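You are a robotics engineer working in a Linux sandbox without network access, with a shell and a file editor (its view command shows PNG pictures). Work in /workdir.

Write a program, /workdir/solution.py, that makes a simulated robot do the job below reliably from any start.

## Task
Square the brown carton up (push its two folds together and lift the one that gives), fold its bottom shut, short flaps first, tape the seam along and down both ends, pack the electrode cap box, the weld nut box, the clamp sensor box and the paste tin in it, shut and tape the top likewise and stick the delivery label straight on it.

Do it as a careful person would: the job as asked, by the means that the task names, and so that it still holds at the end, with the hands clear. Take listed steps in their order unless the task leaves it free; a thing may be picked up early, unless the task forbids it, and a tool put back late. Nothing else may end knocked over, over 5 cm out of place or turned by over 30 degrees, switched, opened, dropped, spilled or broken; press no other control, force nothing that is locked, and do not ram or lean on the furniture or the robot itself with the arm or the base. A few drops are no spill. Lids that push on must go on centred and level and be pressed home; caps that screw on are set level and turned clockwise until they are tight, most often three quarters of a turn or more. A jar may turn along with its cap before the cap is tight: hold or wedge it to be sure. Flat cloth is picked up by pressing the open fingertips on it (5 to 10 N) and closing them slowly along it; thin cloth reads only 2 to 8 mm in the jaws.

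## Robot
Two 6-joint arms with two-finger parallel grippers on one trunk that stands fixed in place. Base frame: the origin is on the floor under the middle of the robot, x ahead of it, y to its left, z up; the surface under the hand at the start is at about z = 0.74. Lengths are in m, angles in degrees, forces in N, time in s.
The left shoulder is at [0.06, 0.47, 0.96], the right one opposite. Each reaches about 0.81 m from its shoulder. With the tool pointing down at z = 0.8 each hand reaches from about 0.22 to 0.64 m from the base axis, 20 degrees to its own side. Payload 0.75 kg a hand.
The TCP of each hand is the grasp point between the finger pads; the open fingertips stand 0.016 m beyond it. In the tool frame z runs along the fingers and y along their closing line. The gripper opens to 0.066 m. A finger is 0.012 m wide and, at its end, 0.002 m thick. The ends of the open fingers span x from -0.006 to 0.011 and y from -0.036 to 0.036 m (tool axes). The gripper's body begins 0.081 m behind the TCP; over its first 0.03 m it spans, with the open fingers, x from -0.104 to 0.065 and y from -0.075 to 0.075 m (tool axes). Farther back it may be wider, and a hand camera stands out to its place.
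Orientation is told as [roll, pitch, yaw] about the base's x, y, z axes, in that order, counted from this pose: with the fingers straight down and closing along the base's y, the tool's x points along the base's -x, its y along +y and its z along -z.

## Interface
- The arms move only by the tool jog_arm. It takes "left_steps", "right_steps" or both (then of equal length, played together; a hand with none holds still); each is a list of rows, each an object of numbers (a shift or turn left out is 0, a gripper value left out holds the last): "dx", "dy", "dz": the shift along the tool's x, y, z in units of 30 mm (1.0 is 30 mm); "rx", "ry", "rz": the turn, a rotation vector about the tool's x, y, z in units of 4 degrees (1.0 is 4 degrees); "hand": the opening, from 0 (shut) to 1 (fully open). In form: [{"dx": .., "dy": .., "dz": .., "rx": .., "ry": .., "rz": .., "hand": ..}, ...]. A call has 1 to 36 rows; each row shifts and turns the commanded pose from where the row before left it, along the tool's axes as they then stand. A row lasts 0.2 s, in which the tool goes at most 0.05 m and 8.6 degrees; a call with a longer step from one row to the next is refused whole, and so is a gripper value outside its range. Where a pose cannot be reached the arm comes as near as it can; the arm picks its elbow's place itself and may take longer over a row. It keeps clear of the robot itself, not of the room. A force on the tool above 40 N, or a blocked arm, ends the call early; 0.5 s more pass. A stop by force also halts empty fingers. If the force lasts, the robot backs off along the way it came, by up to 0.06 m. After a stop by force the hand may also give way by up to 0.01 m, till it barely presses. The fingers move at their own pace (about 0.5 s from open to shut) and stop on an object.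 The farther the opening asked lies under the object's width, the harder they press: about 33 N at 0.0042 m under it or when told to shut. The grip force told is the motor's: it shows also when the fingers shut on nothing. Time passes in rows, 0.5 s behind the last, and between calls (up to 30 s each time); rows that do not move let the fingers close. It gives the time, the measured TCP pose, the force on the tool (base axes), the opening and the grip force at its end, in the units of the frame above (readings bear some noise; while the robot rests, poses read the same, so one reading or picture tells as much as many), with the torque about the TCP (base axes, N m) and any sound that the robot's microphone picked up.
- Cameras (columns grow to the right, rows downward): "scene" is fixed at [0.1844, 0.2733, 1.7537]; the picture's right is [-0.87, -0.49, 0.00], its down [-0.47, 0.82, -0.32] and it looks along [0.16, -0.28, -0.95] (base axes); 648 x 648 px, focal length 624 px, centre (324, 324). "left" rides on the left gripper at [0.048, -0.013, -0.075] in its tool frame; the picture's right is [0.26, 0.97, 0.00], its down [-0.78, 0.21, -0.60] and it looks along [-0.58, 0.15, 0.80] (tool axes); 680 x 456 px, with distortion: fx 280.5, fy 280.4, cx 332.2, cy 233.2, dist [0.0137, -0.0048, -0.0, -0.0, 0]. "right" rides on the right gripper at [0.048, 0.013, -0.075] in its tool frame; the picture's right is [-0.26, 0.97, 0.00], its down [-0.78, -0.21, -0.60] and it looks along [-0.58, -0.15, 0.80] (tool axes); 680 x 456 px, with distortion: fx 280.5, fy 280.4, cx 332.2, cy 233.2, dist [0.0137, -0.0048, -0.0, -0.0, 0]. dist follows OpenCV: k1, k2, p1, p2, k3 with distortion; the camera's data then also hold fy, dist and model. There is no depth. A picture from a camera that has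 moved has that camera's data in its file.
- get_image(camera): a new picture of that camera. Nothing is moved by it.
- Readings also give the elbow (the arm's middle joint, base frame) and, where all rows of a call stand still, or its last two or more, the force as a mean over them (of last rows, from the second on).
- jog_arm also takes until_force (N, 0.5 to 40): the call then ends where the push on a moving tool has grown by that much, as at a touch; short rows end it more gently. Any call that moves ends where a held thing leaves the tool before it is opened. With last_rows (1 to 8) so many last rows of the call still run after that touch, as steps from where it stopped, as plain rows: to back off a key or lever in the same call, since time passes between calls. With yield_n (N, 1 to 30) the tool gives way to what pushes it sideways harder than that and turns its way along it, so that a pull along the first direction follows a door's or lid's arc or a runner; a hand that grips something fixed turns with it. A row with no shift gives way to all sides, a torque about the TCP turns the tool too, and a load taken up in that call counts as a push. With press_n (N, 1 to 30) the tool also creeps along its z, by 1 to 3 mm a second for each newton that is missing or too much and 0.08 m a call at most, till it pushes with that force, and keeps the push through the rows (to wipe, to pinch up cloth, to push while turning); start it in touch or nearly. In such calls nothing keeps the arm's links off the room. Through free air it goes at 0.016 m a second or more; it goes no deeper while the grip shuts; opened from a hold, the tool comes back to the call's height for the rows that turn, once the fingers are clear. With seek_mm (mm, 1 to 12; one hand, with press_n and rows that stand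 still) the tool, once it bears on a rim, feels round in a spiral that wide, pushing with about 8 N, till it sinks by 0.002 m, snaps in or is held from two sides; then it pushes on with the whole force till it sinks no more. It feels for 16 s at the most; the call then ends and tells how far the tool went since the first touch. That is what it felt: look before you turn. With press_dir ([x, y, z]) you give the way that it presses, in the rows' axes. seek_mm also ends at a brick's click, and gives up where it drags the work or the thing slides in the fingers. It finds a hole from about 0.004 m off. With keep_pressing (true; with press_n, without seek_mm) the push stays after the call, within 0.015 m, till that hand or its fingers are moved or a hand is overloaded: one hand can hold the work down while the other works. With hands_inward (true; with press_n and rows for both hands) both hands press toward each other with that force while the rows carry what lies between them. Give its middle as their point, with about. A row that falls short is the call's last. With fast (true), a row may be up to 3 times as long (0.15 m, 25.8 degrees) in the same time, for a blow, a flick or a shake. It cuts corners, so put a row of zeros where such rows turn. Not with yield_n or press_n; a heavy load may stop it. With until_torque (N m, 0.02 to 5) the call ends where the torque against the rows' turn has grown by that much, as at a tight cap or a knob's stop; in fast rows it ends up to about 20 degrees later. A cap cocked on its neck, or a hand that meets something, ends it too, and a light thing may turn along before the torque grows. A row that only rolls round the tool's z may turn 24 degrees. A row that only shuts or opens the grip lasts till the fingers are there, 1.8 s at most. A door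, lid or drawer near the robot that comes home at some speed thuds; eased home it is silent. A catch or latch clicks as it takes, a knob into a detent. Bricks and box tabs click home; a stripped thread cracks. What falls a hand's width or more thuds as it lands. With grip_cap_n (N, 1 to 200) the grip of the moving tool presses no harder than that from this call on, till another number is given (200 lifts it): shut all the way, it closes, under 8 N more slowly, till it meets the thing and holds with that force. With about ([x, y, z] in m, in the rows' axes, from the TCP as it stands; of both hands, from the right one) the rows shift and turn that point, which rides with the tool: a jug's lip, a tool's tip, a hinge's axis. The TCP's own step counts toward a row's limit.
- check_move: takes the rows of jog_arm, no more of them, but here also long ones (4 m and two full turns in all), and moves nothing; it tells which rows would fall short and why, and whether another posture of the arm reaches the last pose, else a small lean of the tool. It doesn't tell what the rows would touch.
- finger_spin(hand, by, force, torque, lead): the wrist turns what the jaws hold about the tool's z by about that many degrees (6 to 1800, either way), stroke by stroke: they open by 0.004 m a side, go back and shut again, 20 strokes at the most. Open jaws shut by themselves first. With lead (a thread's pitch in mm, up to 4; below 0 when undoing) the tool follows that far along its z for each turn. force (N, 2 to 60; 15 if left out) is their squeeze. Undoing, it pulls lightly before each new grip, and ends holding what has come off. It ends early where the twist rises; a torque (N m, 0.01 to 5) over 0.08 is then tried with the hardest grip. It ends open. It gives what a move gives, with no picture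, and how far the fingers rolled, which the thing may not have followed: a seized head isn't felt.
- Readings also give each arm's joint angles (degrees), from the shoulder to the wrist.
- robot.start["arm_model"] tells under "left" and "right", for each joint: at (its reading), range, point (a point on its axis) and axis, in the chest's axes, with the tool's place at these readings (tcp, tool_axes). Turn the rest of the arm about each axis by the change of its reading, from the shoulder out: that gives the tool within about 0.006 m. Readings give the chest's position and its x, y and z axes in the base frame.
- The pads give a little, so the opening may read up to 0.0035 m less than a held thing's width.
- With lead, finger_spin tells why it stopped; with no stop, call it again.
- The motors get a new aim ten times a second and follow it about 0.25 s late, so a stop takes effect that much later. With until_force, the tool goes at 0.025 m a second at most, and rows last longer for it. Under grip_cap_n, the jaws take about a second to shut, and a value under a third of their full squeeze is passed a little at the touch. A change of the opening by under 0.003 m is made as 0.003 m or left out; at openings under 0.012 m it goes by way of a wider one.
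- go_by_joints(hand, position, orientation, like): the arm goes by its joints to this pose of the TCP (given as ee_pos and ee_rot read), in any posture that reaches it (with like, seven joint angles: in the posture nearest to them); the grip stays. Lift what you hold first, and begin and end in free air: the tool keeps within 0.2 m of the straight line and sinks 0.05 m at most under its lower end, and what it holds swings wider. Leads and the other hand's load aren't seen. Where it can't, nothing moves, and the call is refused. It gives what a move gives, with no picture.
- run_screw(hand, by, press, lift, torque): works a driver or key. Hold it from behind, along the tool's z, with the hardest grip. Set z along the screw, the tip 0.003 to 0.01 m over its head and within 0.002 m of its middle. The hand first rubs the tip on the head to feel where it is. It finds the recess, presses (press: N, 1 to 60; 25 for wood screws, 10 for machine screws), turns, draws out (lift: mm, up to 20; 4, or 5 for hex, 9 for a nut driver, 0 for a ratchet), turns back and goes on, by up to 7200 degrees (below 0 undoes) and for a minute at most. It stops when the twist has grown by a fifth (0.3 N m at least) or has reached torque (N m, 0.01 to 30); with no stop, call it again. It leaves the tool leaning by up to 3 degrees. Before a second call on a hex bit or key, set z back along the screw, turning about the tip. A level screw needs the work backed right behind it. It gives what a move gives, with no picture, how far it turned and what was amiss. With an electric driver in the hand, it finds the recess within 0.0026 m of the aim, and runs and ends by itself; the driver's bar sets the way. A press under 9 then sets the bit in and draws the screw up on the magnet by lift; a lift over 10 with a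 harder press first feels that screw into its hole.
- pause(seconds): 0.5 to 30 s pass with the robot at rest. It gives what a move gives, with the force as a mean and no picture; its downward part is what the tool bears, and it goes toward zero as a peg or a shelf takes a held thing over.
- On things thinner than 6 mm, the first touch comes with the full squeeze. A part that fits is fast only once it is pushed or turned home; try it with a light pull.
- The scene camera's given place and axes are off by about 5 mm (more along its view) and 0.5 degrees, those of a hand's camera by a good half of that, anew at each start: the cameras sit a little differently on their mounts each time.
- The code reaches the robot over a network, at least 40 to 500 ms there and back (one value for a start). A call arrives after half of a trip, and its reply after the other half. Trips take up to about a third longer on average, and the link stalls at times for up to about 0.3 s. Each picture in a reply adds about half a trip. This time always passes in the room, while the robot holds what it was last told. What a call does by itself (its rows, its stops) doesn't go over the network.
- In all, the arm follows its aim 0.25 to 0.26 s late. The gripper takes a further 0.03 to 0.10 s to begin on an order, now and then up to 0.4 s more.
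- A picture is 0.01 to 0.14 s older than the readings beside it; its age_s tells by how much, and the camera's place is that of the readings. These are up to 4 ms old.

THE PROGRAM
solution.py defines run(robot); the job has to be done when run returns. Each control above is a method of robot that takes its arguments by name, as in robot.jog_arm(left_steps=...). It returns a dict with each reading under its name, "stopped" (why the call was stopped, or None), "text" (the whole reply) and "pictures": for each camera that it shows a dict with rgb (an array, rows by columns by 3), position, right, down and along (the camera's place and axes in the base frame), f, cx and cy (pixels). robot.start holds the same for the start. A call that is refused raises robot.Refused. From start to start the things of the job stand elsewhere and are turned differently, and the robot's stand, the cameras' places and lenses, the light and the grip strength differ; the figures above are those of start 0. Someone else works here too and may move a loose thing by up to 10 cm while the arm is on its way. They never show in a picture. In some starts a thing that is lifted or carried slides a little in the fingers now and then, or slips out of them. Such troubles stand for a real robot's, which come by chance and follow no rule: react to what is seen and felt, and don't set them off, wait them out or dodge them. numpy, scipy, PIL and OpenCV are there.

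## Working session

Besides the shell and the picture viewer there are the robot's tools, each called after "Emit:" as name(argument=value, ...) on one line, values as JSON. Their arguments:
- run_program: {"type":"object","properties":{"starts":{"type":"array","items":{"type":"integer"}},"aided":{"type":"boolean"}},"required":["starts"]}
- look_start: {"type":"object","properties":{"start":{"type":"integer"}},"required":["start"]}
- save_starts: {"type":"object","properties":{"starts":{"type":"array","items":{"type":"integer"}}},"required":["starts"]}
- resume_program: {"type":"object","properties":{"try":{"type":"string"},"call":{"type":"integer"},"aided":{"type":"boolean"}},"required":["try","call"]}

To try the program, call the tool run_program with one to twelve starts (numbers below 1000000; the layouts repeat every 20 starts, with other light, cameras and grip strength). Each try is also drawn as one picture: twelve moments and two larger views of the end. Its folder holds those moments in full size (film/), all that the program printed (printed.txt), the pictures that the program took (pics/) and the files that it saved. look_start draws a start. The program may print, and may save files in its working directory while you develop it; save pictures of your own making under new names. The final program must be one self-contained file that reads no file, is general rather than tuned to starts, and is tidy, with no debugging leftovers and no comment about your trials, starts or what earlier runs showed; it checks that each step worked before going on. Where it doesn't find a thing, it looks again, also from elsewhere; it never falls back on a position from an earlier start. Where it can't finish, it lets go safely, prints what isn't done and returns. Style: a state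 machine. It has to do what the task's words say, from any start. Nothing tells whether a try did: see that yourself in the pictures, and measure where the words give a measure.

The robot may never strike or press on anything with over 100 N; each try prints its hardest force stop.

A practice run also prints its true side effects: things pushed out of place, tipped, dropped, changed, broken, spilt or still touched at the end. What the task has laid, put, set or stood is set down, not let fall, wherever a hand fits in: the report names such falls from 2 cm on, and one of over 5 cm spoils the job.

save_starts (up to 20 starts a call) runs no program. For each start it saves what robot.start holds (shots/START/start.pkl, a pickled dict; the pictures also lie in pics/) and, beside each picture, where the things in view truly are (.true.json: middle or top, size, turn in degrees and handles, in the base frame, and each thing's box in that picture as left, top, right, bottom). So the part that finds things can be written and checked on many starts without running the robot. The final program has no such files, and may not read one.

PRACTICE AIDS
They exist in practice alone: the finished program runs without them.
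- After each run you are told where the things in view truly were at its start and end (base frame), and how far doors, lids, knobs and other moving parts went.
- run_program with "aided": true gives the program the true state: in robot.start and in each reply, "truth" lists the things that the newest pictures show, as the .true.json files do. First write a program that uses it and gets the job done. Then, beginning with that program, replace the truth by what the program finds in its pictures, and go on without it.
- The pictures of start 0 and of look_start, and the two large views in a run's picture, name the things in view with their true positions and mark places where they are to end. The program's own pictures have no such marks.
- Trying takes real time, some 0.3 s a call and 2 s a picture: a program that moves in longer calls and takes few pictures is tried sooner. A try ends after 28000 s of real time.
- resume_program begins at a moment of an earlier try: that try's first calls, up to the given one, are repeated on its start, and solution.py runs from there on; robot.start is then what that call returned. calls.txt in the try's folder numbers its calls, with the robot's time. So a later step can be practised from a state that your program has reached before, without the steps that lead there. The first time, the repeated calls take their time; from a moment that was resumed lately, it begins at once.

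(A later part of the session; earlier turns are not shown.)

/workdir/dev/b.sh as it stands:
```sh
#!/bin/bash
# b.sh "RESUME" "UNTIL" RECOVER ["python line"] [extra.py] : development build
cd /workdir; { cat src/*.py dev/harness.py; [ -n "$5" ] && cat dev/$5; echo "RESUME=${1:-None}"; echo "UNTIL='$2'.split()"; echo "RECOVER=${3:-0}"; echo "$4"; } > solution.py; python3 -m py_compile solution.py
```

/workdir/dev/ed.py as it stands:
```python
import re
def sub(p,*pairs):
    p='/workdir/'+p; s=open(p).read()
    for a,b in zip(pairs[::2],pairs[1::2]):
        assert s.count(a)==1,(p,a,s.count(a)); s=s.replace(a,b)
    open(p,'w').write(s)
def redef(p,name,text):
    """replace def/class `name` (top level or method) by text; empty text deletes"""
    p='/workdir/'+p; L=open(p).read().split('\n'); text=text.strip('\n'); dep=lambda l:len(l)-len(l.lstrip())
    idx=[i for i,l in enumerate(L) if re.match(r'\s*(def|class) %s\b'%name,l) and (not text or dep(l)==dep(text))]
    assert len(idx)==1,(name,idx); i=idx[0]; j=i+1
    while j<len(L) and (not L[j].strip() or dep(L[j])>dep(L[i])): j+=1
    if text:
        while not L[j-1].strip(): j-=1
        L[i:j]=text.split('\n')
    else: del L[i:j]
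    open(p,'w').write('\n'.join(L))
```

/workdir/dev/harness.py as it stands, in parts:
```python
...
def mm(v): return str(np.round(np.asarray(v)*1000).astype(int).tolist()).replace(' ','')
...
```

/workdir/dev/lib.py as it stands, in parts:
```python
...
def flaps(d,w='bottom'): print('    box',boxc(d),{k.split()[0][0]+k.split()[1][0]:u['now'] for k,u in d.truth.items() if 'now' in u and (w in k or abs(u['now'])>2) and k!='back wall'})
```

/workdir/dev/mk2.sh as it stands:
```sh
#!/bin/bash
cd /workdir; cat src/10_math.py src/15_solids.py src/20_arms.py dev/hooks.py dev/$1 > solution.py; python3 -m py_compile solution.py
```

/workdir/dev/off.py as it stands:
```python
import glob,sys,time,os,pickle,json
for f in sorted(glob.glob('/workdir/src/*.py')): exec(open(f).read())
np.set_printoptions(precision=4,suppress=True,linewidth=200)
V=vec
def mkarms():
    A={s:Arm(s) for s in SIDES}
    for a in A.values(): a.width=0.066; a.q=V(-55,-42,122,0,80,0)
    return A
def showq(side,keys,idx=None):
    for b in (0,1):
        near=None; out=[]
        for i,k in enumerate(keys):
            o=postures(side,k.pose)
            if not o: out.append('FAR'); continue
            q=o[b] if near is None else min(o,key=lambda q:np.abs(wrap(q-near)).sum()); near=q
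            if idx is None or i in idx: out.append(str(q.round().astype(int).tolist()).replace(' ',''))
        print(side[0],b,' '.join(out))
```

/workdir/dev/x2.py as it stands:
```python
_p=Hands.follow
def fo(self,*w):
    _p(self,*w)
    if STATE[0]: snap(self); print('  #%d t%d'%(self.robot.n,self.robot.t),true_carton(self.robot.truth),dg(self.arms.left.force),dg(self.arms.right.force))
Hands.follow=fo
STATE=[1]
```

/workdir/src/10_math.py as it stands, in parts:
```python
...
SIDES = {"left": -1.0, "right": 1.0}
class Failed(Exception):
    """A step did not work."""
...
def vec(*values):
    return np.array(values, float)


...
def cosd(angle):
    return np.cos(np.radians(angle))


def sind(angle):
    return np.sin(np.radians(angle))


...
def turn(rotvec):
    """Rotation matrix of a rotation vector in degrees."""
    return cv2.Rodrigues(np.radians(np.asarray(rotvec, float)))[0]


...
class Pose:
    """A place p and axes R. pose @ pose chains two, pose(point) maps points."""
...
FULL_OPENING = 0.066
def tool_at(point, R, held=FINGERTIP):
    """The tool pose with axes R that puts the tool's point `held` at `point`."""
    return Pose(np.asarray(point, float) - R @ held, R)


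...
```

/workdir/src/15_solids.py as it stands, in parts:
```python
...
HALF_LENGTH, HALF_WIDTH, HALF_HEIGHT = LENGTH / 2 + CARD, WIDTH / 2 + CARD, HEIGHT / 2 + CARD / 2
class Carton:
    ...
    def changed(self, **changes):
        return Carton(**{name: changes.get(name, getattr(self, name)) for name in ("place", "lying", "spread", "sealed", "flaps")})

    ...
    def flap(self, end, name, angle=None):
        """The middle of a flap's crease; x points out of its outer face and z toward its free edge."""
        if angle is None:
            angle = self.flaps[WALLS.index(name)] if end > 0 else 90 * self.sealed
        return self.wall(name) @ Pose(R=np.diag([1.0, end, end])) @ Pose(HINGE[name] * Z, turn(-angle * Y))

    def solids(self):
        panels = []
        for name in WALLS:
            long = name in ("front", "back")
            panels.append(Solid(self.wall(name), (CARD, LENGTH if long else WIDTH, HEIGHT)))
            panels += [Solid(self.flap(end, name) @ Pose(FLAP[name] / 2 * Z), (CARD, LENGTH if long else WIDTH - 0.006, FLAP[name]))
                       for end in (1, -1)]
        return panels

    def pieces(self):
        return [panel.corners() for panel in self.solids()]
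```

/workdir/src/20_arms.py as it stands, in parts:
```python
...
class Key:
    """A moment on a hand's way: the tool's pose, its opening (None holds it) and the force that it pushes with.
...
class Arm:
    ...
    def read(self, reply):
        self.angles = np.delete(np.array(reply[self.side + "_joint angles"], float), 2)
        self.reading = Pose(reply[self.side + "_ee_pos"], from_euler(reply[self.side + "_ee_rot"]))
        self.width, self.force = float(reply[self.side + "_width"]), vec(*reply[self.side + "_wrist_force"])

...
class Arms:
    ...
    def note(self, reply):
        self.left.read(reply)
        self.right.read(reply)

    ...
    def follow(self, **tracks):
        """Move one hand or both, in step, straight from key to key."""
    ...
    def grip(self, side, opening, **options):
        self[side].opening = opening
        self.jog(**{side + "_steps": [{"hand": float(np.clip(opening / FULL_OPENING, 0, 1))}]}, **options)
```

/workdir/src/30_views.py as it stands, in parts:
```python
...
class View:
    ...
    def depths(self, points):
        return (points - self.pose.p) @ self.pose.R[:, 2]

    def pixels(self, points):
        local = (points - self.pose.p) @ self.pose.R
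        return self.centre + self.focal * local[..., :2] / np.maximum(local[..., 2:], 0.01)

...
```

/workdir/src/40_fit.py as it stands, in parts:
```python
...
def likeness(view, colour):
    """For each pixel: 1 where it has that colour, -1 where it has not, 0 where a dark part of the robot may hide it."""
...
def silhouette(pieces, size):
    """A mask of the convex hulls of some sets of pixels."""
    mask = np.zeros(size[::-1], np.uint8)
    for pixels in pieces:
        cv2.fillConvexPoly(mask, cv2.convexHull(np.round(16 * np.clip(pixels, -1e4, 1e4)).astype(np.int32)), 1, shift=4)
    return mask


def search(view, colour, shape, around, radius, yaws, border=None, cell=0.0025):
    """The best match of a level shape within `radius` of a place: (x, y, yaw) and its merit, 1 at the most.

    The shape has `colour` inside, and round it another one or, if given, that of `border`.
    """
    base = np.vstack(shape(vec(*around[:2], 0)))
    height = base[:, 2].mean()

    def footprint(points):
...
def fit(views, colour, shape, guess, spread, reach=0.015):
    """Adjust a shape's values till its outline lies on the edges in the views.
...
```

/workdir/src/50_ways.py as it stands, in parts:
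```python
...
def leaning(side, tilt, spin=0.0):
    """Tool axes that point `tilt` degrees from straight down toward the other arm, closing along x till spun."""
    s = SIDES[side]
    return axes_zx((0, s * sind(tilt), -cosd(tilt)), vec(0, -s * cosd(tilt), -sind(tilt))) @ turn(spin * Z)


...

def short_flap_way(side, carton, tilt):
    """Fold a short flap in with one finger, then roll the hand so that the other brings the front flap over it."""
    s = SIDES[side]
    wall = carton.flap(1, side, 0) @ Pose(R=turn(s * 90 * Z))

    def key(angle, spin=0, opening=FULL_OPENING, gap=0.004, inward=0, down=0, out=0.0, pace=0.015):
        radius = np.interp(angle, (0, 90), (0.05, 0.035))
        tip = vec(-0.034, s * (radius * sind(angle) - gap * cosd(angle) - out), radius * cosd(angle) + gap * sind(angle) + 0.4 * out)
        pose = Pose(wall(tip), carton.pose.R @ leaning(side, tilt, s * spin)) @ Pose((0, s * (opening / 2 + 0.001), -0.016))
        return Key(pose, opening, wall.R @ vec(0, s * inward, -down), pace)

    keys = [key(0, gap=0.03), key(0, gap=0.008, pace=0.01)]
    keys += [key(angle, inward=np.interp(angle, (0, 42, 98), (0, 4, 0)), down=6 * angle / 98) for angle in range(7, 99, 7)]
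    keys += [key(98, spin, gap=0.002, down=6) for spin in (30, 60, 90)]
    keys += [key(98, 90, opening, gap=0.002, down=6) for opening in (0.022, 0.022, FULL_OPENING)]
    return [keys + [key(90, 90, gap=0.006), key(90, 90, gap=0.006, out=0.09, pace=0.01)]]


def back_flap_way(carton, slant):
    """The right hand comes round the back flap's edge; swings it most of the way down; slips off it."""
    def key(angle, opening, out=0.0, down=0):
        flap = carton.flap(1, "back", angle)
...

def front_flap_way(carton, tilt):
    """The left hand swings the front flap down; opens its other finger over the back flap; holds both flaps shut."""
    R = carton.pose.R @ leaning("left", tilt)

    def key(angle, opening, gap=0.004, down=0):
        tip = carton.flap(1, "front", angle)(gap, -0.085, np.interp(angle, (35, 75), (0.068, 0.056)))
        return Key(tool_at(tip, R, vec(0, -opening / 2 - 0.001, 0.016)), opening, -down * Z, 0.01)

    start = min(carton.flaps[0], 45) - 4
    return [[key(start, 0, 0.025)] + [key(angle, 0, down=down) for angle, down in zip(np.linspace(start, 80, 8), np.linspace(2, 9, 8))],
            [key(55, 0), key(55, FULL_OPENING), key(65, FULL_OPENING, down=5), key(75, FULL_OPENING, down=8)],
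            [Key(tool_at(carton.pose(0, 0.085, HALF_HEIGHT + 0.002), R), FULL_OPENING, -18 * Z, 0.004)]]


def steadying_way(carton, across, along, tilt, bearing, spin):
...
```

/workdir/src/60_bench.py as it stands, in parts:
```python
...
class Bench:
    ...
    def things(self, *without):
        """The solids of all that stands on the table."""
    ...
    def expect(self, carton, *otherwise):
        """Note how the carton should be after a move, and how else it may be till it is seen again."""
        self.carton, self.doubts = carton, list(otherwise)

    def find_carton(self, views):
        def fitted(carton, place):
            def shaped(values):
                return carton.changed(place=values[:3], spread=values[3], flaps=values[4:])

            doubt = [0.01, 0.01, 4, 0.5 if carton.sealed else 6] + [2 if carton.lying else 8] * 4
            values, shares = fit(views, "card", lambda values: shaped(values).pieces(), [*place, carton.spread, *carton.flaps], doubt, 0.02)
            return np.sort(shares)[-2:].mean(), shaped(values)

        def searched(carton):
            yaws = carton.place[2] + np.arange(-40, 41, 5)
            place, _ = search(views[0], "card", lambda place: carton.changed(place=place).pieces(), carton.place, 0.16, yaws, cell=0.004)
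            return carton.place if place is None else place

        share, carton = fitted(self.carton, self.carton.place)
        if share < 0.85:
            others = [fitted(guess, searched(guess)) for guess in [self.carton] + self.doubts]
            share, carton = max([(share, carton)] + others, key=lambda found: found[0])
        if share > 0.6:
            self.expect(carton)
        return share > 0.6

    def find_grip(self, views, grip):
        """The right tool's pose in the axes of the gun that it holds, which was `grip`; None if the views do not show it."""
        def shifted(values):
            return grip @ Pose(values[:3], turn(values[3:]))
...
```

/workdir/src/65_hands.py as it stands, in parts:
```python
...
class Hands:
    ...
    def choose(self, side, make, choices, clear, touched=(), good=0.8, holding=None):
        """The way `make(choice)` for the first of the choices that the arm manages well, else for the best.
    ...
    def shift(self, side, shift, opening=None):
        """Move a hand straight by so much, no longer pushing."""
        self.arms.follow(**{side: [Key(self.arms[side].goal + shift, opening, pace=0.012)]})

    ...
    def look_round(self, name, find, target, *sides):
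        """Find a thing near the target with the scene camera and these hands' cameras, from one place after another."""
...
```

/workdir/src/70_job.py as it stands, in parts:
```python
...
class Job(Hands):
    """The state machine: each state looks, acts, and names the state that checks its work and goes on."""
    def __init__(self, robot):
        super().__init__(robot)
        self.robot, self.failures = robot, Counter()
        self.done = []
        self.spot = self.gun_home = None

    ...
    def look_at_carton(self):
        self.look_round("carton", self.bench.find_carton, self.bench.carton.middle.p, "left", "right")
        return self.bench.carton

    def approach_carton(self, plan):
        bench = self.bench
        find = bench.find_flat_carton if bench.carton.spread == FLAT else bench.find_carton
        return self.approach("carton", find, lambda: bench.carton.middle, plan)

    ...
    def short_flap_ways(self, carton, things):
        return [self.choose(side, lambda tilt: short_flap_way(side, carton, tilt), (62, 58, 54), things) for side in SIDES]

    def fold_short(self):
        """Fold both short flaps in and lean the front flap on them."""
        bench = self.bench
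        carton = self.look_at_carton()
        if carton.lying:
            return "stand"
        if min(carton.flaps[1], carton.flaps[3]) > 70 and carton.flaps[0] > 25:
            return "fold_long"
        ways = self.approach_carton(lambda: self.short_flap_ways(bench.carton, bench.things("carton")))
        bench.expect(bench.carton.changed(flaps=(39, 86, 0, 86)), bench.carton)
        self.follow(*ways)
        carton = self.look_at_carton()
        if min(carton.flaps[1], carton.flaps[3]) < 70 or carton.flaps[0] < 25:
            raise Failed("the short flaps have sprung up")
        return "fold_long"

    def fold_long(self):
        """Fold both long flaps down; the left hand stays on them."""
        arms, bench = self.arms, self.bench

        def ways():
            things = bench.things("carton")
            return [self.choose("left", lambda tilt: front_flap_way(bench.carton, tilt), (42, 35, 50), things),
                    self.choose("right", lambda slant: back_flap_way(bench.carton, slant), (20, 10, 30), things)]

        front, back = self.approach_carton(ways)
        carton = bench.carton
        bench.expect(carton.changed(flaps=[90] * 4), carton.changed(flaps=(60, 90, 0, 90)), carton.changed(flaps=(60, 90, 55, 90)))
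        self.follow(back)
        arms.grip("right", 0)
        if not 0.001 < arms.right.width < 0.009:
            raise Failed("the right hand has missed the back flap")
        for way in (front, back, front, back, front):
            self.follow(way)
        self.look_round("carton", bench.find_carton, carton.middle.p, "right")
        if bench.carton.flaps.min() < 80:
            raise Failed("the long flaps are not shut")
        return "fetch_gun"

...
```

```bash
cd /workdir; cat runs/073*/log.txt
```

```text
#54 t0 cpu0 pic0 == square
   #54 enter l 1.0 (P[340,-198,740][180,0,-180],0,-0.03) r 1.0 (P[340,-198,740][180,0,-180],0,-0.01)
   #59 t157 flat_carton ok (329,-252,-0.2) sp2 [0,0,0,0] | (335,-250,0.0) z747 sp2.0
  #61 t162 (335,-250,0.0) z747 sp2.0 [-8,14,13] [-7,-2,26]
  #63 t166 (334,-251,-0.2) z749 sp3.4 [-7,28,8] [4,-17,-9]
  #69 t174 (335,-242,0.0) z785 sp29.3 [0,9,4] [-2,-9,-5]
  #71 t180 (350,-194,-0.5) z829 sp90.6 [5,-3,-4] [-6,-7,2]
  #73 t183 (352,-192,0.0) z829 sp92.0 [2,1,-2] [-10,-12,13]
  #77 t192 (354,-134,-0.7) z806 sp133.3 [5,-5,-6] [-6,-12,3]
  #80 t220 (353,-189,-0.9) z828 sp90.6 [1,-1,-4] [8,7,-2]
#80 t220 cpu0 pic10 == stand
   #85 t227 carton ok (347,-190,-0.8) sp90 [1,-1,1,2] | (353,-189,-0.9) z828 sp90.6
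   #85 enter l 0.9 70 r 1.0 90
   #90 t239 carton ok (347,-190,-0.7) sp90 [1,0,0,2] | (353,-189,-0.9) z828 sp90.6
  #93 t256 (372,-176,13.1) z876 sp89.3 [9,-11,-5] [-10,3,4]
#93 t256 cpu2 pic17 == fold_short
end #93 t256 cpu2
```

```bash
cd /workdir; dev/b.sh "('073_start7',93)" "turn_over" 0 "" x2.py
```

```text
(no output)
```

Emit:
resume_program(try="073_start7", call=93, aided=true)

```text
start 7: the program ran to its end; ended at 336 s after 42 calls; force stops 0; side effects: spares front bottom is still touched; picture: runs/074_start7/film.png
truly, at the start (base frame, m): brown carton middle [0.335, -0.165, 0.742], turned -90.0 degrees; electrode cap box middle [0.25, 0.025, 0.754], turned -2.0 degrees; brown carton inside top [0.29, -0.165, 0.828], turned -90.0 degrees; weld nut box middle [0.396, 0.162, 0.759], turned -178.0 degrees; clamp sensor box middle [0.402, 0.024, 0.757], turned 55.0 degrees; paste tin middle [0.276, 0.214, 0.758], turned 58.0 degrees; delivery label middle [0.5, 0.075, 0.815], turned -90.0 degrees; brown carton back top flap middle [0.429, -0.335, 0.752], turned to 0.0 degrees (shut 90.0, open 0.0); brown carton back wall middle [0.335, -0.335, 0.752], turned to 178.0 degrees (shut 90.0, open 0.0); leaflet middle [0.669, -0.27, 0.873], turned -90.0 degrees; brown carton front top flap middle [0.429, -0.165, 0.742], turned to 0.0 degrees (shut 90.0, open 0.0); brown carton left top flap middle [0.425, -0.13, 0.749], turned to 0.0 degrees (shut 90.0, open 0.0); brown carton left wall middle [0.335, -0.13, 0.749], turned to 2.0 degrees (shut 90.0, open 0.0); brown carton back bottom flap middle [0.241, -0.335, 0.752], turned to 0.0 degrees (shut 90.0, open 0.0); red tape gun middle [0.374, -0.566, 0.769], turned 10.0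 degrees; brown carton front bottom flap middle [0.241, -0.165, 0.742], turned to 0.0 degrees (shut 90.0, open 0.0)
truly, at the end (base frame, m): brown carton middle [0.323, -0.163, 0.876], turned -94.0 degrees; electrode cap box middle [0.407, 0.243, 0.754], turned 0.0 degrees; brown carton inside top [0.409, -0.169, 0.921], turned -94.0 degrees; weld nut box middle [0.396, 0.162, 0.759], turned -178.0 degrees; clamp sensor box middle [0.285, 0.321, 0.757], turned 0.0 degrees; paste tin middle [0.276, 0.214, 0.758], turned 58.0 degrees; delivery label middle [0.5, 0.075, 0.815], turned -90.0 degrees; brown carton left bottom flap middle [0.413, -0.094, 0.923], turned to 90.0 degrees (shut 90.0, open 0.0); brown carton front bottom flap middle [0.366, -0.166, 0.927], turned to 90.3 degrees (shut 90.0, open 0.0); brown carton left wall middle [0.418, -0.051, 0.876], turned to 87.7 degrees (shut 90.0, open 0.0); brown carton back bottom flap middle [0.467, -0.18, 0.96], turned to 41.2 degrees (shut 90.0, open 0.0); brown carton left top flap middle [0.418, -0.051, 0.786], turned to -0.0 degrees (shut 90.0, open 0.0); brown carton right bottom flap middle [0.405, -0.251, 0.923], turned to 90.0 degrees (shut 90.0, open 0.0); brown carton front top flap middle [0.321, -0.163, 0.783], turned to -2.2 degrees (shut 90.0, open 0.0); brown carton back wall middle [0.496, -0.181, 0.876], turned to 92.3 degrees (shut 90.0, open 0.0); brown carton right wall middle [0.401, -0.294, 0.876], turned to 87.7 degrees (shut 90.0, open 0.0)
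truly, parts that move: brown carton back top flap turns from 90 (shut) to 0 (open) degrees: 0 at the start, 0 to 0 on the way, 0 at the end; brown carton back wall turns from 90 (shut) to 0 (open) degrees: 178 at the start, 46.4 to 178 on the way, 92.3 at the end; brown carton front top flap turns from 90 (shut) to 0 (open) degrees: 0 at the start, -8.5 to 0.9 on the way, -2.2 at the end; brown carton left top flap turns from 90 (shut) to 0 (open) degrees: 0 at the start, 0 to 0 on the way, -0 at the end; brown carton left wall turns from 90 (shut) to 0 (open) degrees: 2 at the start, 2 to 133.6 on the way, 87.7 at the end; brown carton back bottom flap turns from 90 (shut) to 0 (open) degrees: 0 at the start, 0 to 74.1 on the way, 41.2 at the end; brown carton front bottom flap turns from 90 (shut) to 0 (open) degrees: 0 at the start, 0 to 90.3 on the way, 90.3 at the end; brown carton left bottom flap turns from 90 (shut) to 0 (open) degrees: 0 at the start, 0 to 95.1 on the way, 90 at the end
```

```bash
cd /workdir; cat runs/074*/log.txt
```

```text
#93 t0 cpu0 pic0 == fold_short
   #98 t264 carton ok (369,-176,12.6) sp90 [-1,12,3,3] | (372,-176,13.1) z876 sp89.3
   #98 enter l 0.8 62 r 1.0 62
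   #103 t274 carton ok (369,-178,12.5) sp90 [0,0,3,2] | (372,-176,13.1) z876 sp89.3
  #106 t290 (378,-172,11.5) z876 sp87.7 b[32,82,0,88] [6,-11,-4] [-10,3,-2]
   #111 t294 carton ok (376,-171,11.6) sp88 [31,86,4,88] | (378,-172,11.5) z876 sp87.7 b[32,82,0,88]
#111 t294 cpu2 pic10 == fold_long
   #111 enter l 1.0 42 r 1.0 20
   #116 t306 carton ok (374,-174,11.5) sp89 [30,85,2,88] | (378,-172,11.5) z876 sp87.7 b[32,82,0,88]
  #118 t310 (378,-172,11.5) z876 sp87.7 b[32,82,0,88] [-4,8,-1] [12,0,-1]
  #121 t315 (395,-172,5.6) z876 sp88.3 b[32,83,5,88] t[-8,0,0,0] [-4,-3,12] [8,-1,0]
  #123 t320 (400,-171,2.1) z876 sp89.8 b[29,89,73,89] t[-7,0,0,0] [-3,-2,10] [5,2,5]
  #125 t324 (408,-170,-2.1) z877 sp89.2 b[84,89,74,90] t[-7,0,0,0] [2,-5,9] [2,0,5]
  #127 t327 (405,-172,-3.8) z877 sp87.7 b[86,89,41,90] t[-7,0,0,0] [0,-2,7] [6,0,-7]
  #129 t329 (406,-172,-5.0) z876 sp87.7 b[90,90,41,90] [0,-1,24] [5,0,-7]
   #132 t332 carton ok (402,-175,-3.7) sp89 [66,90,60,90] | (410,-172,-4.0) z876 sp87.7 b[90,90,41,90] t[-2,0,0,0]
   FAILED #132 the long flaps are not shut ['fold_long']
(410,-172,-4.0) z876 sp87.7 b[90,90,41,90] t[-2,0,0,0]
end #135 t332 cpu3
```

```bash
cd /workdir; cat > /tmp/e.py <<'EOF'
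exec(open('/workdir/dev/ed.py').read())
redef('src/50_ways.py','short_flap_way','''
def short_flap_way(side, carton, tilt):
    """Fold a short flap in with one finger, rolling the hand so that the other brings the front flap over it; draw out."""
    s = SIDES[side]
    wall = carton.flap(1, side, 0) @ Pose(R=turn(s * 90 * Z))

    def key(angle, spin=0, opening=FULL_OPENING, gap=0.004, inward=0, down=0, out=0.0, pace=0.015):
        radius = np.interp(angle, (0, 90), (0.05, 0.035))
        tip = vec(-0.034, s * (radius * sind(angle) - gap * cosd(angle) - out), radius * cosd(angle) + gap * sind(angle) + 0.4 * out)
        pose = Pose(wall(tip), carton.pose.R @ leaning(side, tilt, s * spin)) @ Pose((0, s * (opening / 2 + 0.001), -0.016))
        return Key(pose, opening, wall.R @ vec(0, s * inward, -down), pace)

    outside, inside = key(90, 90, gap=0.008, out=0.09, pace=0.01), key(90, 90, gap=0.008, pace=0.01)
    keys = [outside, inside]
    if not carton.short_flaps_in():
        keys = [key(0, gap=0.03), key(0, gap=0.008, pace=0.01)]
        keys += [key(angle, inward=np.interp(angle, (0, 42, 98), (0, 4, 0)), down=6 * angle / 98) for angle in range(7, 99, 7)]
        keys += [key(98, spin, gap=0.002, down=6) for spin in (30, 60)]
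    keys += [key(98, 90, opening, gap=0.002, down=6) for opening in (FULL_OPENING, 0.022, 0.022)]
    return [keys, [key(98, 90, gap=0.002, down=4), inside, outside]]
''')
redef('src/50_ways.py','front_flap_way','''
def front_flap_way(carton, tilt):
    """The left hand takes over the front flap; presses it down; opens its other finger over the back flap; holds both shut."""
    R = carton.pose.R @ leaning("left", tilt)

    def key(angle, opening, gap=0.004, down=0):
        tip = carton.flap(1, "front", angle)(gap, -0.085, np.interp(angle, (35, 75), (0.068, 0.056)))
        return Key(tool_at(tip, R, vec(0, -opening / 2 - 0.001, 0.016)), opening, -down * Z, 0.01)

    return [[key(30, 0, 0.02), key(40, 0), key(48, 0, down=1), key(56, 0, down=2)],
            [key(angle, 0, down=down) for angle, down in ((64, 4), (72, 6), (80, 8), (87, 10))],
            [key(72, 0, down=2), key(58, 0), key(58, FULL_OPENING), key(66, FULL_OPENING, down=5), key(75, FULL_OPENING, down=8)],
            [Key(tool_at(carton.pose(0, 0.085, HALF_HEIGHT + 0.002), R), FULL_OPENING, -18 * Z, 0.004)]]
''')
sub('src/15_solids.py','''    def solids(self):
        panels''','''    def short_flaps_in(self):
        return min(self.flaps[1], self.flaps[3]) > 68

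    def solids(self):
        panels''')
redef('src/70_job.py','fold_short','''
    def fold_short(self):
        """Fold both short flaps in and the front flap over them; the left hand stays on that."""
        bench = self.bench
        carton = self.look_at_carton()
        if carton.lying:
            return "stand"
        right = None
        if not (carton.short_flaps_in() and carton.flaps[0] > 48):
            left, right = self.approach_carton(lambda: self.short_flap_ways(bench.carton, bench.things("carton")))
            bench.expect(bench.carton.changed(flaps=(55, 92, carton.flaps[2], 88)), bench.carton)
            self.follow(left, right)
            self.follow(left)
            self.look_round("carton", bench.find_carton, carton.middle.p, "left")
            if not bench.carton.short_flaps_in() or bench.carton.flaps[0] < 25:
                raise Failed("the short flaps have sprung up")
        self.front, = self.approach_carton(lambda: [self.choose("left", lambda tilt: front_flap_way(bench.carton, tilt), (42, 35, 50),
                                                                bench.things("carton"))])
        self.follow(self.front)
        if right:
            self.follow(right)
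        self.follow(self.front)
        bench.expect(bench.carton.changed(flaps=(87, 90, bench.carton.flaps[2], 90)), bench.carton)
        return "fold_long"
''')
redef('src/70_job.py','fold_long','''
    def fold_long(self):
        """Fold the back flap down too; the left hand stays on both long flaps."""
        arms, bench, front = self.arms, self.bench, self.front
        back, = self.approach_carton(lambda: [self.choose("right", lambda slant: back_flap_way(bench.carton, slant), (20, 10, 30),
                                                          bench.things("carton"))])
        carton = bench.carton
        bench.expect(carton.changed(flaps=[90] * 4), carton.changed(flaps=(90, 90, 40, 90)), carton.changed(flaps=(45, 88, 40, 88)))
        self.follow(back)
        arms.grip("right", 0)
        if not 0.001 < arms.right.width < 0.009:
            raise Failed("the right hand has missed the back flap")
        for way in (back, front, back, front):
            self.follow(way)
        self.look_round("carton", bench.find_carton, carton.middle.p, "right")
        if bench.carton.flaps.min() < 78:
            raise Failed("the long flaps are not shut")
        return "fetch_gun"
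''')
sub('src/70_job.py','self.spot = self.gun_home = None','self.spot = self.front = self.gun_home = None')
EOF
python3 /tmp/e.py;  dev/b.sh "('073_start7',93)" "turn_over" 0 "" x2.py
```

```text
(no output)
```

Emit:
resume_program(try="073_start7", call=93, aided=true)

```text
start 7: the program ran to its end; ended at 361 s after 60 calls; force stops 0; side effects: spares front bottom is still touched; spares gun is still touched; picture: runs/075_start7/film.png
truly, at the start (base frame, m): brown carton middle [0.335, -0.165, 0.742], turned -90.0 degrees; electrode cap box middle [0.25, 0.025, 0.754], turned -2.0 degrees; brown carton inside top [0.29, -0.165, 0.828], turned -90.0 degrees; weld nut box middle [0.396, 0.162, 0.759], turned -178.0 degrees; clamp sensor box middle [0.402, 0.024, 0.757], turned 55.0 degrees; paste tin middle [0.276, 0.214, 0.758], turned 58.0 degrees; delivery label middle [0.5, 0.075, 0.815], turned -90.0 degrees; brown carton back top flap middle [0.429, -0.335, 0.752], turned to 0.0 degrees (shut 90.0, open 0.0); brown carton back wall middle [0.335, -0.335, 0.752], turned to 178.0 degrees (shut 90.0, open 0.0); leaflet middle [0.669, -0.27, 0.873], turned -90.0 degrees; brown carton front top flap middle [0.429, -0.165, 0.742], turned to 0.0 degrees (shut 90.0, open 0.0); brown carton left top flap middle [0.425, -0.13, 0.749], turned to 0.0 degrees (shut 90.0, open 0.0); brown carton left wall middle [0.335, -0.13, 0.749], turned to 2.0 degrees (shut 90.0, open 0.0); brown carton back bottom flap middle [0.241, -0.335, 0.752], turned to 0.0 degrees (shut 90.0, open 0.0); red tape gun middle [0.374, -0.566, 0.769], turned 10.0 degrees; brown carton front bottom flap middle [0.241, -0.165, 0.742], turned to 0.0 degrees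 (shut 90.0, open 0.0)
truly, at the end (base frame, m): brown carton middle [0.327, -0.179, 0.876], turned -91.0 degrees; electrode cap box middle [0.407, 0.243, 0.754], turned 0.0 degrees; brown carton inside top [0.413, -0.18, 0.921], turned -91.0 degrees; weld nut box middle [0.396, 0.162, 0.759], turned -178.0 degrees; clamp sensor box middle [0.285, 0.321, 0.757], turned 0.0 degrees; paste tin middle [0.276, 0.214, 0.758], turned 58.0 degrees; delivery label middle [0.5, 0.075, 0.815], turned -90.0 degrees; brown carton left bottom flap middle [0.413, -0.104, 0.923], turned to 90.0 degrees (shut 90.0, open 0.0); red tape gun middle [0.373, -0.563, 0.899], turned 11.0 degrees; brown carton left wall middle [0.415, -0.061, 0.876], turned to 87.8 degrees (shut 90.0, open 0.0); brown carton front bottom flap middle [0.37, -0.179, 0.927], turned to 90.3 degrees (shut 90.0, open 0.0); brown carton back bottom flap middle [0.472, -0.186, 0.959], turned to 41.5 degrees (shut 90.0, open 0.0); brown carton left top flap middle [0.415, -0.061, 0.786], turned to -0.0 degrees (shut 90.0, open 0.0); brown carton front top flap middle [0.324, -0.179, 0.783], turned to -3.3 degrees (shut 90.0, open 0.0); brown carton right bottom flap middle [0.414, -0.261, 0.923], turned to 90.0 degrees (shut 90.0, open 0.0); brown carton back wall middle [0.5, -0.187, 0.876], turned to 92.2 degrees (shut 90.0, open 0.0)
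truly, parts that move: brown carton back top flap turns from 90 (shut) to 0 (open) degrees: 0 at the start, -1.2 to 3.6 on the way, 3.6 at the end; brown carton back wall turns from 90 (shut) to 0 (open) degrees: 178 at the start, 88.6 to 178 on the way, 92.2 at the end; brown carton front top flap turns from 90 (shut) to 0 (open) degrees: 0 at the start, -3.4 to 2.4 on the way, -3.3 at the end; brown carton left top flap turns from 90 (shut) to 0 (open) degrees: 0 at the start, 0 to 0 on the way, -0 at the end; brown carton left wall turns from 90 (shut) to 0 (open) degrees: 2 at the start, 2 to 91.4 on the way, 87.8 at the end; brown carton back bottom flap turns from 90 (shut) to 0 (open) degrees: 0 at the start, 0 to 74.3 on the way, 41.5 at the end; brown carton front bottom flap turns from 90 (shut) to 0 (open) degrees: 0 at the start, 0 to 90.3 on the way, 90.3 at the end; brown carton right wall turns from 90 (shut) to 0 (open) degrees: 89.3 at the start, 87.7 to 91.4 on the way, 87.8 at the end
```

```bash
cd /workdir; cat runs/075*/log.txt
```

```text
#93 t0 cpu0 pic0 == fold_short
   #98 t264 carton ok (369,-176,12.6) sp90 [-1,12,3,3] | (372,-176,13.1) z876 sp89.3
   #98 enter l 0.8 62 r 1.0 62
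   #103 t274 carton ok (369,-178,12.6) sp90 [0,5,3,2] | (372,-176,13.1) z876 sp89.3
  #106 t287 (367,-176,13.8) z876 sp87.7 b[73,92,0,92] t[2,0,-1,0] [3,-10,5] [0,4,9]
  #108 t291 (367,-176,13.3) z877 sp87.8 b[73,93,0,89] [6,-10,-4] [0,3,10]
   #111 t294 carton ok (365,-177,14.3) sp88 [68,93,3,90] | (368,-176,13.5) z877 sp87.8 b[74,93,0,89]
   #111 enter l 1.0 42
   #114 t301 carton ok (365,-178,13.5) sp89 [76,95,3,92] | (368,-177,13.2) z877 sp87.8 b[74,93,0,89]
  #116 t305 (368,-177,13.2) z877 sp87.9 b[74,93,0,89] [1,-2,3] [0,2,10]
  #118 t309 (381,-180,8.0) z876 sp91.4 b[47,88,0,86] [-1,0,4] [-9,3,-1]
  #120 t311 (408,-179,3.5) z876 sp91.2 b[40,88,0,85] t[-3,0,1,0] [1,-1,16] [-8,3,0]
#120 t311 cpu1 pic15 == fold_long
   #120 enter r 1.0 20
   #123 t315 carton ok (402,-180,3.3) sp92 [69,95,2,91] | (408,-179,3.0) z876 sp91.2 b[40,88,0,85] t[-3,0,1,0]
   #123 enter r 1.0 20
   #126 t318 carton ok (401,-181,2.7) sp93 [71,95,1,91] | (408,-179,3.0) z876 sp91.2 b[40,88,0,85] t[-3,0,1,0]
  #128 t321 (408,-179,3.0) z876 sp91.2 b[40,88,0,85] t[-3,0,1,0] [-1,-1,15] [2,-1,4]
  #131 t327 (409,-180,3.3) z876 sp90.5 b[38,89,74,89] t[-3,0,1,0] [0,0,14] [5,-2,7]
  #133 t332 (413,-178,1.4) z876 sp89.9 b[81,89,74,89] t[-3,0,1,0] [2,-6,9] [2,-1,5]
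  #135 t335 (408,-183,-0.5) z876 sp87.7 b[84,89,42,90] t[-3,0,1,0] [0,-3,8] [9,0,-7]
  #137 t337 (412,-183,-0.7) z876 sp87.7 b[90,90,42,90] t[-3,0,1,0] [0,-1,26] [8,0,-5]
   #140 t340 carton ok (406,-186,-0.4) sp89 [95,90,85,89] | (413,-183,-0.5) z876 sp87.8 b[90,90,42,90] t[-3,0,1,0]
#140 t340 cpu3 pic26 == fetch_gun
   #143 t347 gun ok (282,-599,10.2) 
   #143 enter r 1.0 0
   #146 t350 gun ok (283,-599,10.4) [[0.285, -0.599, 0.769]]
  #148 t354 (414,-183,-0.7) z876 sp87.8 b[90,90,42,90] t[-3,0,4,0] [-2,1,24] [1,1,5]
#150 t359 cpu3 pic31 == tape
   #150 enter r -1.1 (-25,58)
   FAILED #150 the right hand cannot get at its work ['tape', 'enter', 'enter']
(414,-183,-0.7) z876 sp87.8 b[90,90,42,90] t[-3,0,4,0]
end #153 t359 cpu3
```

```bash
cd /workdir; ls runs/075_start7/pics | tr '\n' ' '; cat dev/mont.py dev/crop.py
```

```text
122_scene.json 122_scene.png 125_scene.json 125_scene.png 126_left.json 126_left.png 127_right.json 127_right.png 130_scene.json 130_scene.png 131_left.json 131_left.png 132_right.json 132_right.png 135_scene.json 135_scene.png 137_scene.json 137_scene.png 139_scene.json 139_scene.png 140_left.json 140_left.png 142_scene.json 142_scene.png 143_left.json 143_left.png 145_scene.json 145_scene.png 147_scene.json 147_scene.png 149_scene.json 149_scene.png 151_scene.json 151_scene.png 152_right.json 152_right.png 154_scene.json 154_scene.png 155_right.json 155_right.png 157_scene.json 157_scene.png 160_scene.json 160_scene.png 162_scene.json 162_scene.png 164_scene.json 164_scene.png 166_scene.json 166_scene.png 168_scene.json 168_scene.png 169_right.json 169_right.png 171_scene.json 171_scene.png 172_right.json 172_right.png 174_scene.json 174_scene.png 175_right.json 175_right.png 177_scene.json 177_scene.png 180_scene.json 180_scene.png 181_left.json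 181_left.png 182_right.json 182_right.png import sys,glob
from PIL import Image
# usage: mont.py cols scale files...   (file may be name:l,t,r,b)
cols=int(sys.argv[1]); sc=float(sys.argv[2]); ims=[]
for f in sys.argv[3:]:
    c=None
    if ':' in f: f,c=f.split(':'); c=tuple(map(int,c.split(',')))
    for g in sorted(glob.glob(f)):
        im=Image.open(g).convert('RGB')
        if c: im=im.crop(c)
        ims.append(im.resize((int(im.width*sc),int(im.height*sc)),Image.LANCZOS))
w=max(i.width for i in ims); h=max(i.height for i in ims)
M=Image.new('RGB',(w*min(cols,len(ims)),h*((len(ims)+cols-1)//cols)))
for k,i in enumerate(ims): M.paste(i,((k%cols)*w,(k//cols)*h))
M.save('/workdir/v/a.png')
exec(open('/workdir/dev/off.py').read()); exec(open('/workdir/src/30_views.py').read())
rows=[]
for D in ('runs/058_start7','runs/058_start5','runs/058_start12','runs/058_start17'):
    S=pickle.load(open(D+'/survey.pkl','rb')); v=View(*S[-1][:3]); T={t['name']:t for s in S for t in s[3]}
    row=[]
    for k,r in (('electrode cap box',.06),('weld nut box',.06),('clamp sensor box',.06),('paste tin',.06),('delivery label',.11),('red tape gun',.17)):
        c=np.array(T[k]['centre']) if k in T else V(.44,-.6,.77); px=v.pixels(c); h=r*v.focal[0]/v.depths(c); s=110/h
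        row.append(cv2.warpAffine(v.rgb,np.array([[s,0,110-s*px[0]],[0,s,110-s*px[1]]]),(220,220),flags=cv2.INTER_CUBIC))
    rows.append(np.hstack(row))
    if 'red tape gun' in T: print(T['red tape gun'])
    if 'leaflet' in T: print(T['leaflet'])
    print(set(T))
cv2.imwrite('v/a.png',np.vstack(rows)[:,:,::-1])
```

```bash
cd /workdir; p=runs/075_start7/pics; c=180,130,440,390; python3 dev/mont.py 4 1.4 $p/135_scene.png:$c $p/145_scene.png:$c $p/147_scene.png:$c $p/149_scene.png:$c $p/160_scene.png:$c $p/162_scene.png:$c $p/164_scene.png:$c $p/166_scene.png:$c
```

```text
(no output)
```

View /workdir/v/a.png

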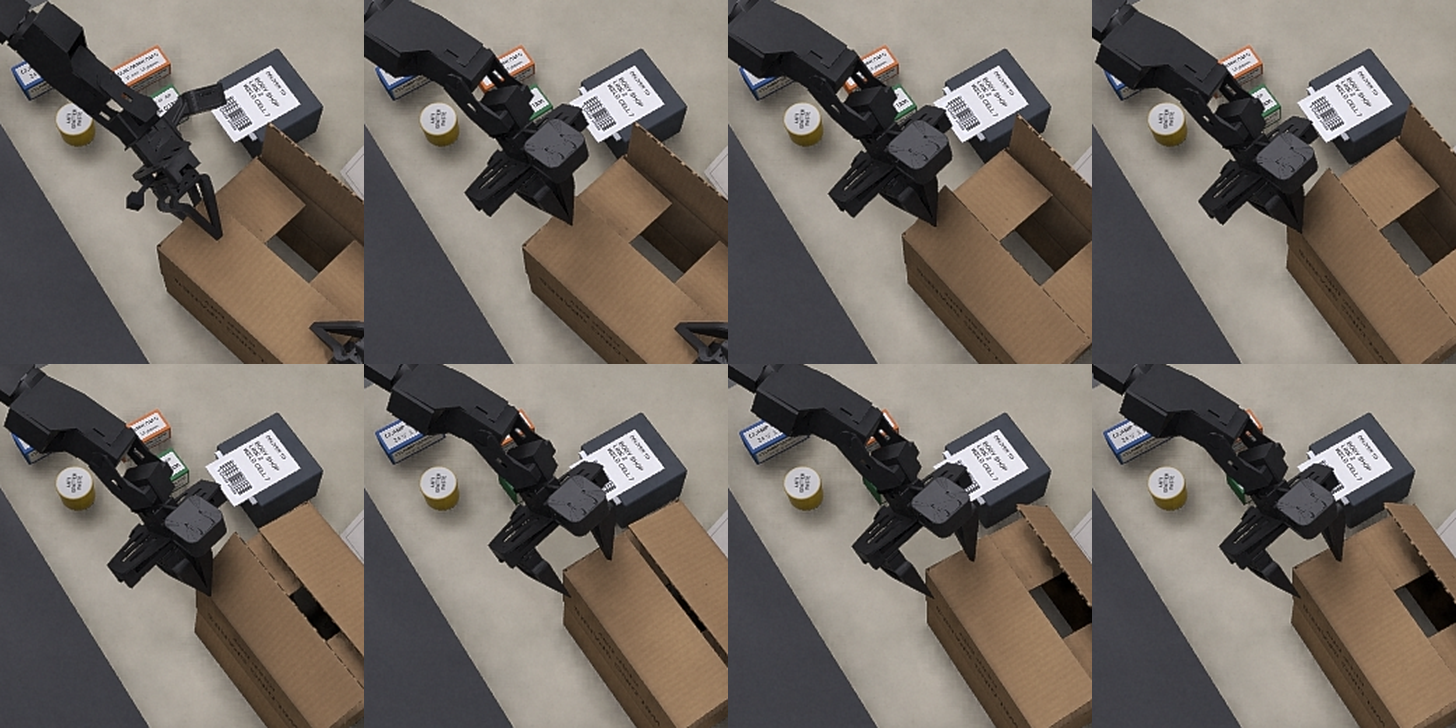

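```bash
cd /workdir; cat > /tmp/e.py <<'EOF'
exec(open('/workdir/dev/ed.py').read())
redef('src/50_ways.py','front_flap_way','''
def front_flap_way(carton, tilt):
    """One finger of the left hand swings the front flap down while the other comes over the back flap; both press them shut."""
    R = carton.pose.R @ leaning("left", tilt)

    def key(angle, gap=0.004, down=0):
        tip = carton.flap(1, "front", angle)(gap, -0.085, np.interp(angle, (35, 75), (0.068, 0.056)))
        return Key(tool_at(tip, R, vec(0, -FULL_OPENING / 2 - 0.001, 0.016)), FULL_OPENING, -down * Z, 0.01)

    return [[key(30, 0.025)] + [key(angle, down=down) for angle, down in zip(np.linspace(30, 75, 7), np.linspace(1, 8, 7))],
            [Key(tool_at(carton.pose(0, 0.085, HALF_HEIGHT + 0.002), R), FULL_OPENING, -18 * Z, 0.004)]]
''')
redef('src/70_job.py','fold_short','''
    def fold_short(self):
        """Fold both short flaps in and the front flap over them; the left hand stays there."""
        bench = self.bench
        carton = self.look_at_carton()
        if carton.lying:
            return "stand"
        self.holding, right = self.approach_carton(lambda: self.short_flap_ways(bench.carton, bench.things("carton")))
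        bench.expect(bench.carton.changed(flaps=(73, 89, carton.flaps[2], 92)), bench.carton)
        self.follow(self.holding, right)
        self.follow(right)
        self.look_round("carton", bench.find_carton, carton.middle.p, "right")
        if not bench.carton.short_flaps_in() or bench.carton.flaps[0] < 45:
            raise Failed("the short flaps have sprung up")
        return "fold_long"
''')
redef('src/70_job.py','fold_long','''
    def fold_long(self):
        """Fold both long flaps down; the left hand stays on them."""
        arms, bench = self.arms, self.bench

        def approach(side, way, choices):
            return self.approach_carton(lambda: [self.choose(side, lambda choice: way(bench.carton, choice), choices, bench.things("carton"))])[0]

        back = approach("right", back_flap_way, (20, 10, 30))
        self.follow(back)
        arms.grip("right", 0)
        if not 0.001 < arms.right.width < 0.009:
            raise Failed("the right hand has missed the back flap")
        bench.expect(bench.carton.changed(flaps=(43, 89, 74, 89)))
        self.follow(back)
        self.follow(self.holding)
        front = approach("left", front_flap_way, (42, 35, 50))
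        bench.expect(*(bench.carton.changed(flaps=(front, 90, back, 90)) for front in (90, 43) for back in (90, 42)))
        for way in (front, back, front):
            self.follow(way)
        self.look_round("carton", bench.find_carton, bench.carton.middle.p, "right")
        if bench.carton.flaps.min() < 75:
            raise Failed("the long flaps are not shut")
        return "fetch_gun"
''')
sub('src/70_job.py','self.spot = self.front = self.gun_home = None','self.spot = self.holding = self.gun_home = None')
redef('src/60_bench.py','find_carton','''
    def find_carton(self, views):
        """Fit each shape that the carton may have, and keep the one that covers most card and least else."""
        def fitted(carton, place):
            def shaped(values):
                return carton.changed(place=values[:3], spread=values[3], flaps=values[4:])

            doubt = [0.01, 0.01, 4, 0.5 if carton.sealed else 6] + [0.1 if carton.lying else 6] * 4
            values, shares = fit(views, "card", lambda values: shaped(values).pieces(), [*place, carton.spread, *carton.flaps], doubt, 0.02)
            return np.sort(shares)[-2:].mean(), shaped(values)

        def searched(carton):
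            yaws = carton.place[2] + np.arange(-40, 41, 5)
            place, _ = search(views[0], "card", lambda place: carton.changed(place=place).pieces(), carton.place, 0.16, yaws, cell=0.004)
            return carton.place if place is None else place

        guesses = [self.carton] + self.doubts
        found = [fitted(guess, guess.place) for guess in guesses]
        if max(share for share, _ in found) < 0.85:
            found += [fitted(guess, searched(guess)) for guess in guesses]
        share, carton = max(found, key=lambda option: sum(coverage(view, "card", option[1].pieces()) for view in views))
        if share > 0.6:
            self.expect(carton)
        return share > 0.6
''')
sub('src/40_fit.py','''def search(view''','''def coverage(view, colour, pieces):
    """The area of some convex pieces that shows in a colour, less the area that does not."""
    mask = silhouette([view.pixels(piece) for piece in pieces if view.depths(piece).min() > 0.02], view.size)
    return float((likeness(view, colour) * mask).sum() * (view.depths(np.vstack(pieces)).mean() / view.focal[0]) ** 2)


def search(view''')
EOF
python3 /tmp/e.py;  dev/b.sh "('073_start7',93)" "turn_over" 0 "" x2.py
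```

```text
(no output)
```

Emit:
resume_program(try="073_start7", call=93, aided=true)

```text
start 7: the program ran to its end; ended at 289 s after 15 calls; force stops 0; side effects: spares left bottom is still touched; spares right bottom is still touched; spares front bottom is still touched; picture: runs/076_start7/film.png
truly, at the start (base frame, m): brown carton middle [0.335, -0.165, 0.742], turned -90.0 degrees; electrode cap box middle [0.25, 0.025, 0.754], turned -2.0 degrees; brown carton inside top [0.29, -0.165, 0.828], turned -90.0 degrees; weld nut box middle [0.396, 0.162, 0.759], turned -178.0 degrees; clamp sensor box middle [0.402, 0.024, 0.757], turned 55.0 degrees; paste tin middle [0.276, 0.214, 0.758], turned 58.0 degrees; delivery label middle [0.5, 0.075, 0.815], turned -90.0 degrees; brown carton back top flap middle [0.429, -0.335, 0.752], turned to 0.0 degrees (shut 90.0, open 0.0); brown carton back wall middle [0.335, -0.335, 0.752], turned to 178.0 degrees (shut 90.0, open 0.0); leaflet middle [0.669, -0.27, 0.873], turned -90.0 degrees; brown carton front top flap middle [0.429, -0.165, 0.742], turned to 0.0 degrees (shut 90.0, open 0.0); brown carton left top flap middle [0.425, -0.13, 0.749], turned to 0.0 degrees (shut 90.0, open 0.0); brown carton left wall middle [0.335, -0.13, 0.749], turned to 2.0 degrees (shut 90.0, open 0.0); brown carton back bottom flap middle [0.241, -0.335, 0.752], turned to 0.0 degrees (shut 90.0, open 0.0); red tape gun middle [0.374, -0.566, 0.769], turned 10.0 degrees; brown carton front bottom flap middle [0.241, -0.165, 0.742], turned to 0.0 degrees (shut 90.0, open 0.0)
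truly, at the end (base frame, m): brown carton middle [0.285, -0.194, 0.877], turned -77.0 degrees; electrode cap box middle [0.407, 0.243, 0.754], turned 0.0 degrees; brown carton inside top [0.369, -0.174, 0.922], turned -77.0 degrees; weld nut box middle [0.396, 0.162, 0.759], turned -178.0 degrees; clamp sensor box middle [0.285, 0.321, 0.757], turned 0.0 degrees; paste tin middle [0.276, 0.214, 0.758], turned 58.0 degrees; delivery label middle [0.5, 0.075, 0.815], turned -90.0 degrees; brown carton left bottom flap middle [0.351, -0.1, 0.92], turned to 94.6 degrees (shut 90.0, open 0.0); brown carton right bottom flap middle [0.389, -0.252, 0.922], turned to 92.8 degrees (shut 90.0, open 0.0); brown carton left wall middle [0.342, -0.058, 0.877], turned to 88.3 degrees (shut 90.0, open 0.0); brown carton right wall middle [0.398, -0.295, 0.878], turned to 88.3 degrees (shut 90.0, open 0.0); brown carton front bottom flap middle [0.325, -0.184, 0.94], turned to 74.3 degrees (shut 90.0, open 0.0); brown carton back bottom flap middle [0.455, -0.158, 0.971], turned to 0.0 degrees (shut 90.0, open 0.0); brown carton left top flap middle [0.342, -0.058, 0.787], turned to -0.0 degrees (shut 90.0, open 0.0); brown carton right top flap middle [0.398, -0.295, 0.788], turned to 0.0 degrees (shut 90.0, open 0.0); brown carton back wall middle [0.455, -0.158, 0.877], turned to 91.7 degrees (shut 90.0, open 0.0)
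truly, parts that move: brown carton back top flap turns from 90 (shut) to 0 (open) degrees: 0 at the start, 0 to 0 on the way, 0 at the end; brown carton back wall turns from 90 (shut) to 0 (open) degrees: 178 at the start, 90.7 to 178 on the way, 91.7 at the end; brown carton front top flap turns from 90 (shut) to 0 (open) degrees: 0 at the start, 0 to 1.1 on the way, 1.1 at the end; brown carton left top flap turns from 90 (shut) to 0 (open) degrees: 0 at the start, 0 to 0 on the way, -0 at the end; brown carton left wall turns from 90 (shut) to 0 (open) degrees: 2 at the start, 2 to 89.3 on the way, 88.3 at the end; brown carton back bottom flap turns from 90 (shut) to 0 (open) degrees: 0 at the start, 0 to 0 on the way, 0 at the end; brown carton front bottom flap turns from 90 (shut) to 0 (open) degrees: 0 at the start, 0 to 74.5 on the way, 74.3 at the end; brown carton right wall turns from 90 (shut) to 0 (open) degrees: 89.3 at the start, 88.2 to 89.3 on the way, 88.3 at the end
```

```bash
cd /workdir; cat runs/076*/log.txt
```

```text
#93 t0 cpu0 pic0 == fold_short
   #98 t264 carton ok (369,-176,12.6) sp90 [-1,12,3,3] | (372,-176,13.1) z876 sp89.3
   #98 enter l 0.8 62 r 1.0 62
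   #103 t274 carton ok (369,-178,12.6) sp90 [0,6,3,2] | (372,-176,13.1) z876 sp89.3
   STOP #105 t287 stopped in row 7 (right hand): the held thing left the tool; the commanded pose is now the measured one F [-1,3,-1] [0,0,-1]
   NOTE #105 t287 stopped in row 7 (right hand): the held thing left the tool; the commanded pose is now the measured one
   FAILED #105 stopped in row 7 (right hand): the held thing left the tool; the commanded pose is now the measured one ['fold_short', 'fo', 'follow', 'follow', 'play', 'jog']
(370,-176,13.3) z877 sp88.3 b[74,93,0,95]
end #108 t287 cpu1
```

```bash
cd /workdir; cat > dev/x4.py <<'EOF'
def exp(self):
    arms,P=self.arms,self.robot
    def err(): 
        o=[]
        for k in range(2):
            self.shift('left',0.03*Z); self.shift('left',-0.03*Z); o.append(mm(arms.left.reading.p-arms.left.sent.p))
        return o
    self.shift('left',vec(0,0.03,0.05))
    print('before',err()); s=arms.left.sent
    r=P.jog_arm(right_steps=[{'dz':-0.3}]*6,until_force=0.5); print(r['stopped']); arms.note(r)
    print('kept sent',err())
Job.exp=exp
EOF
dev/b.sh "('073_start7',93,'exp')" "" 0 "" x4.py
```

```text
(no output)
```

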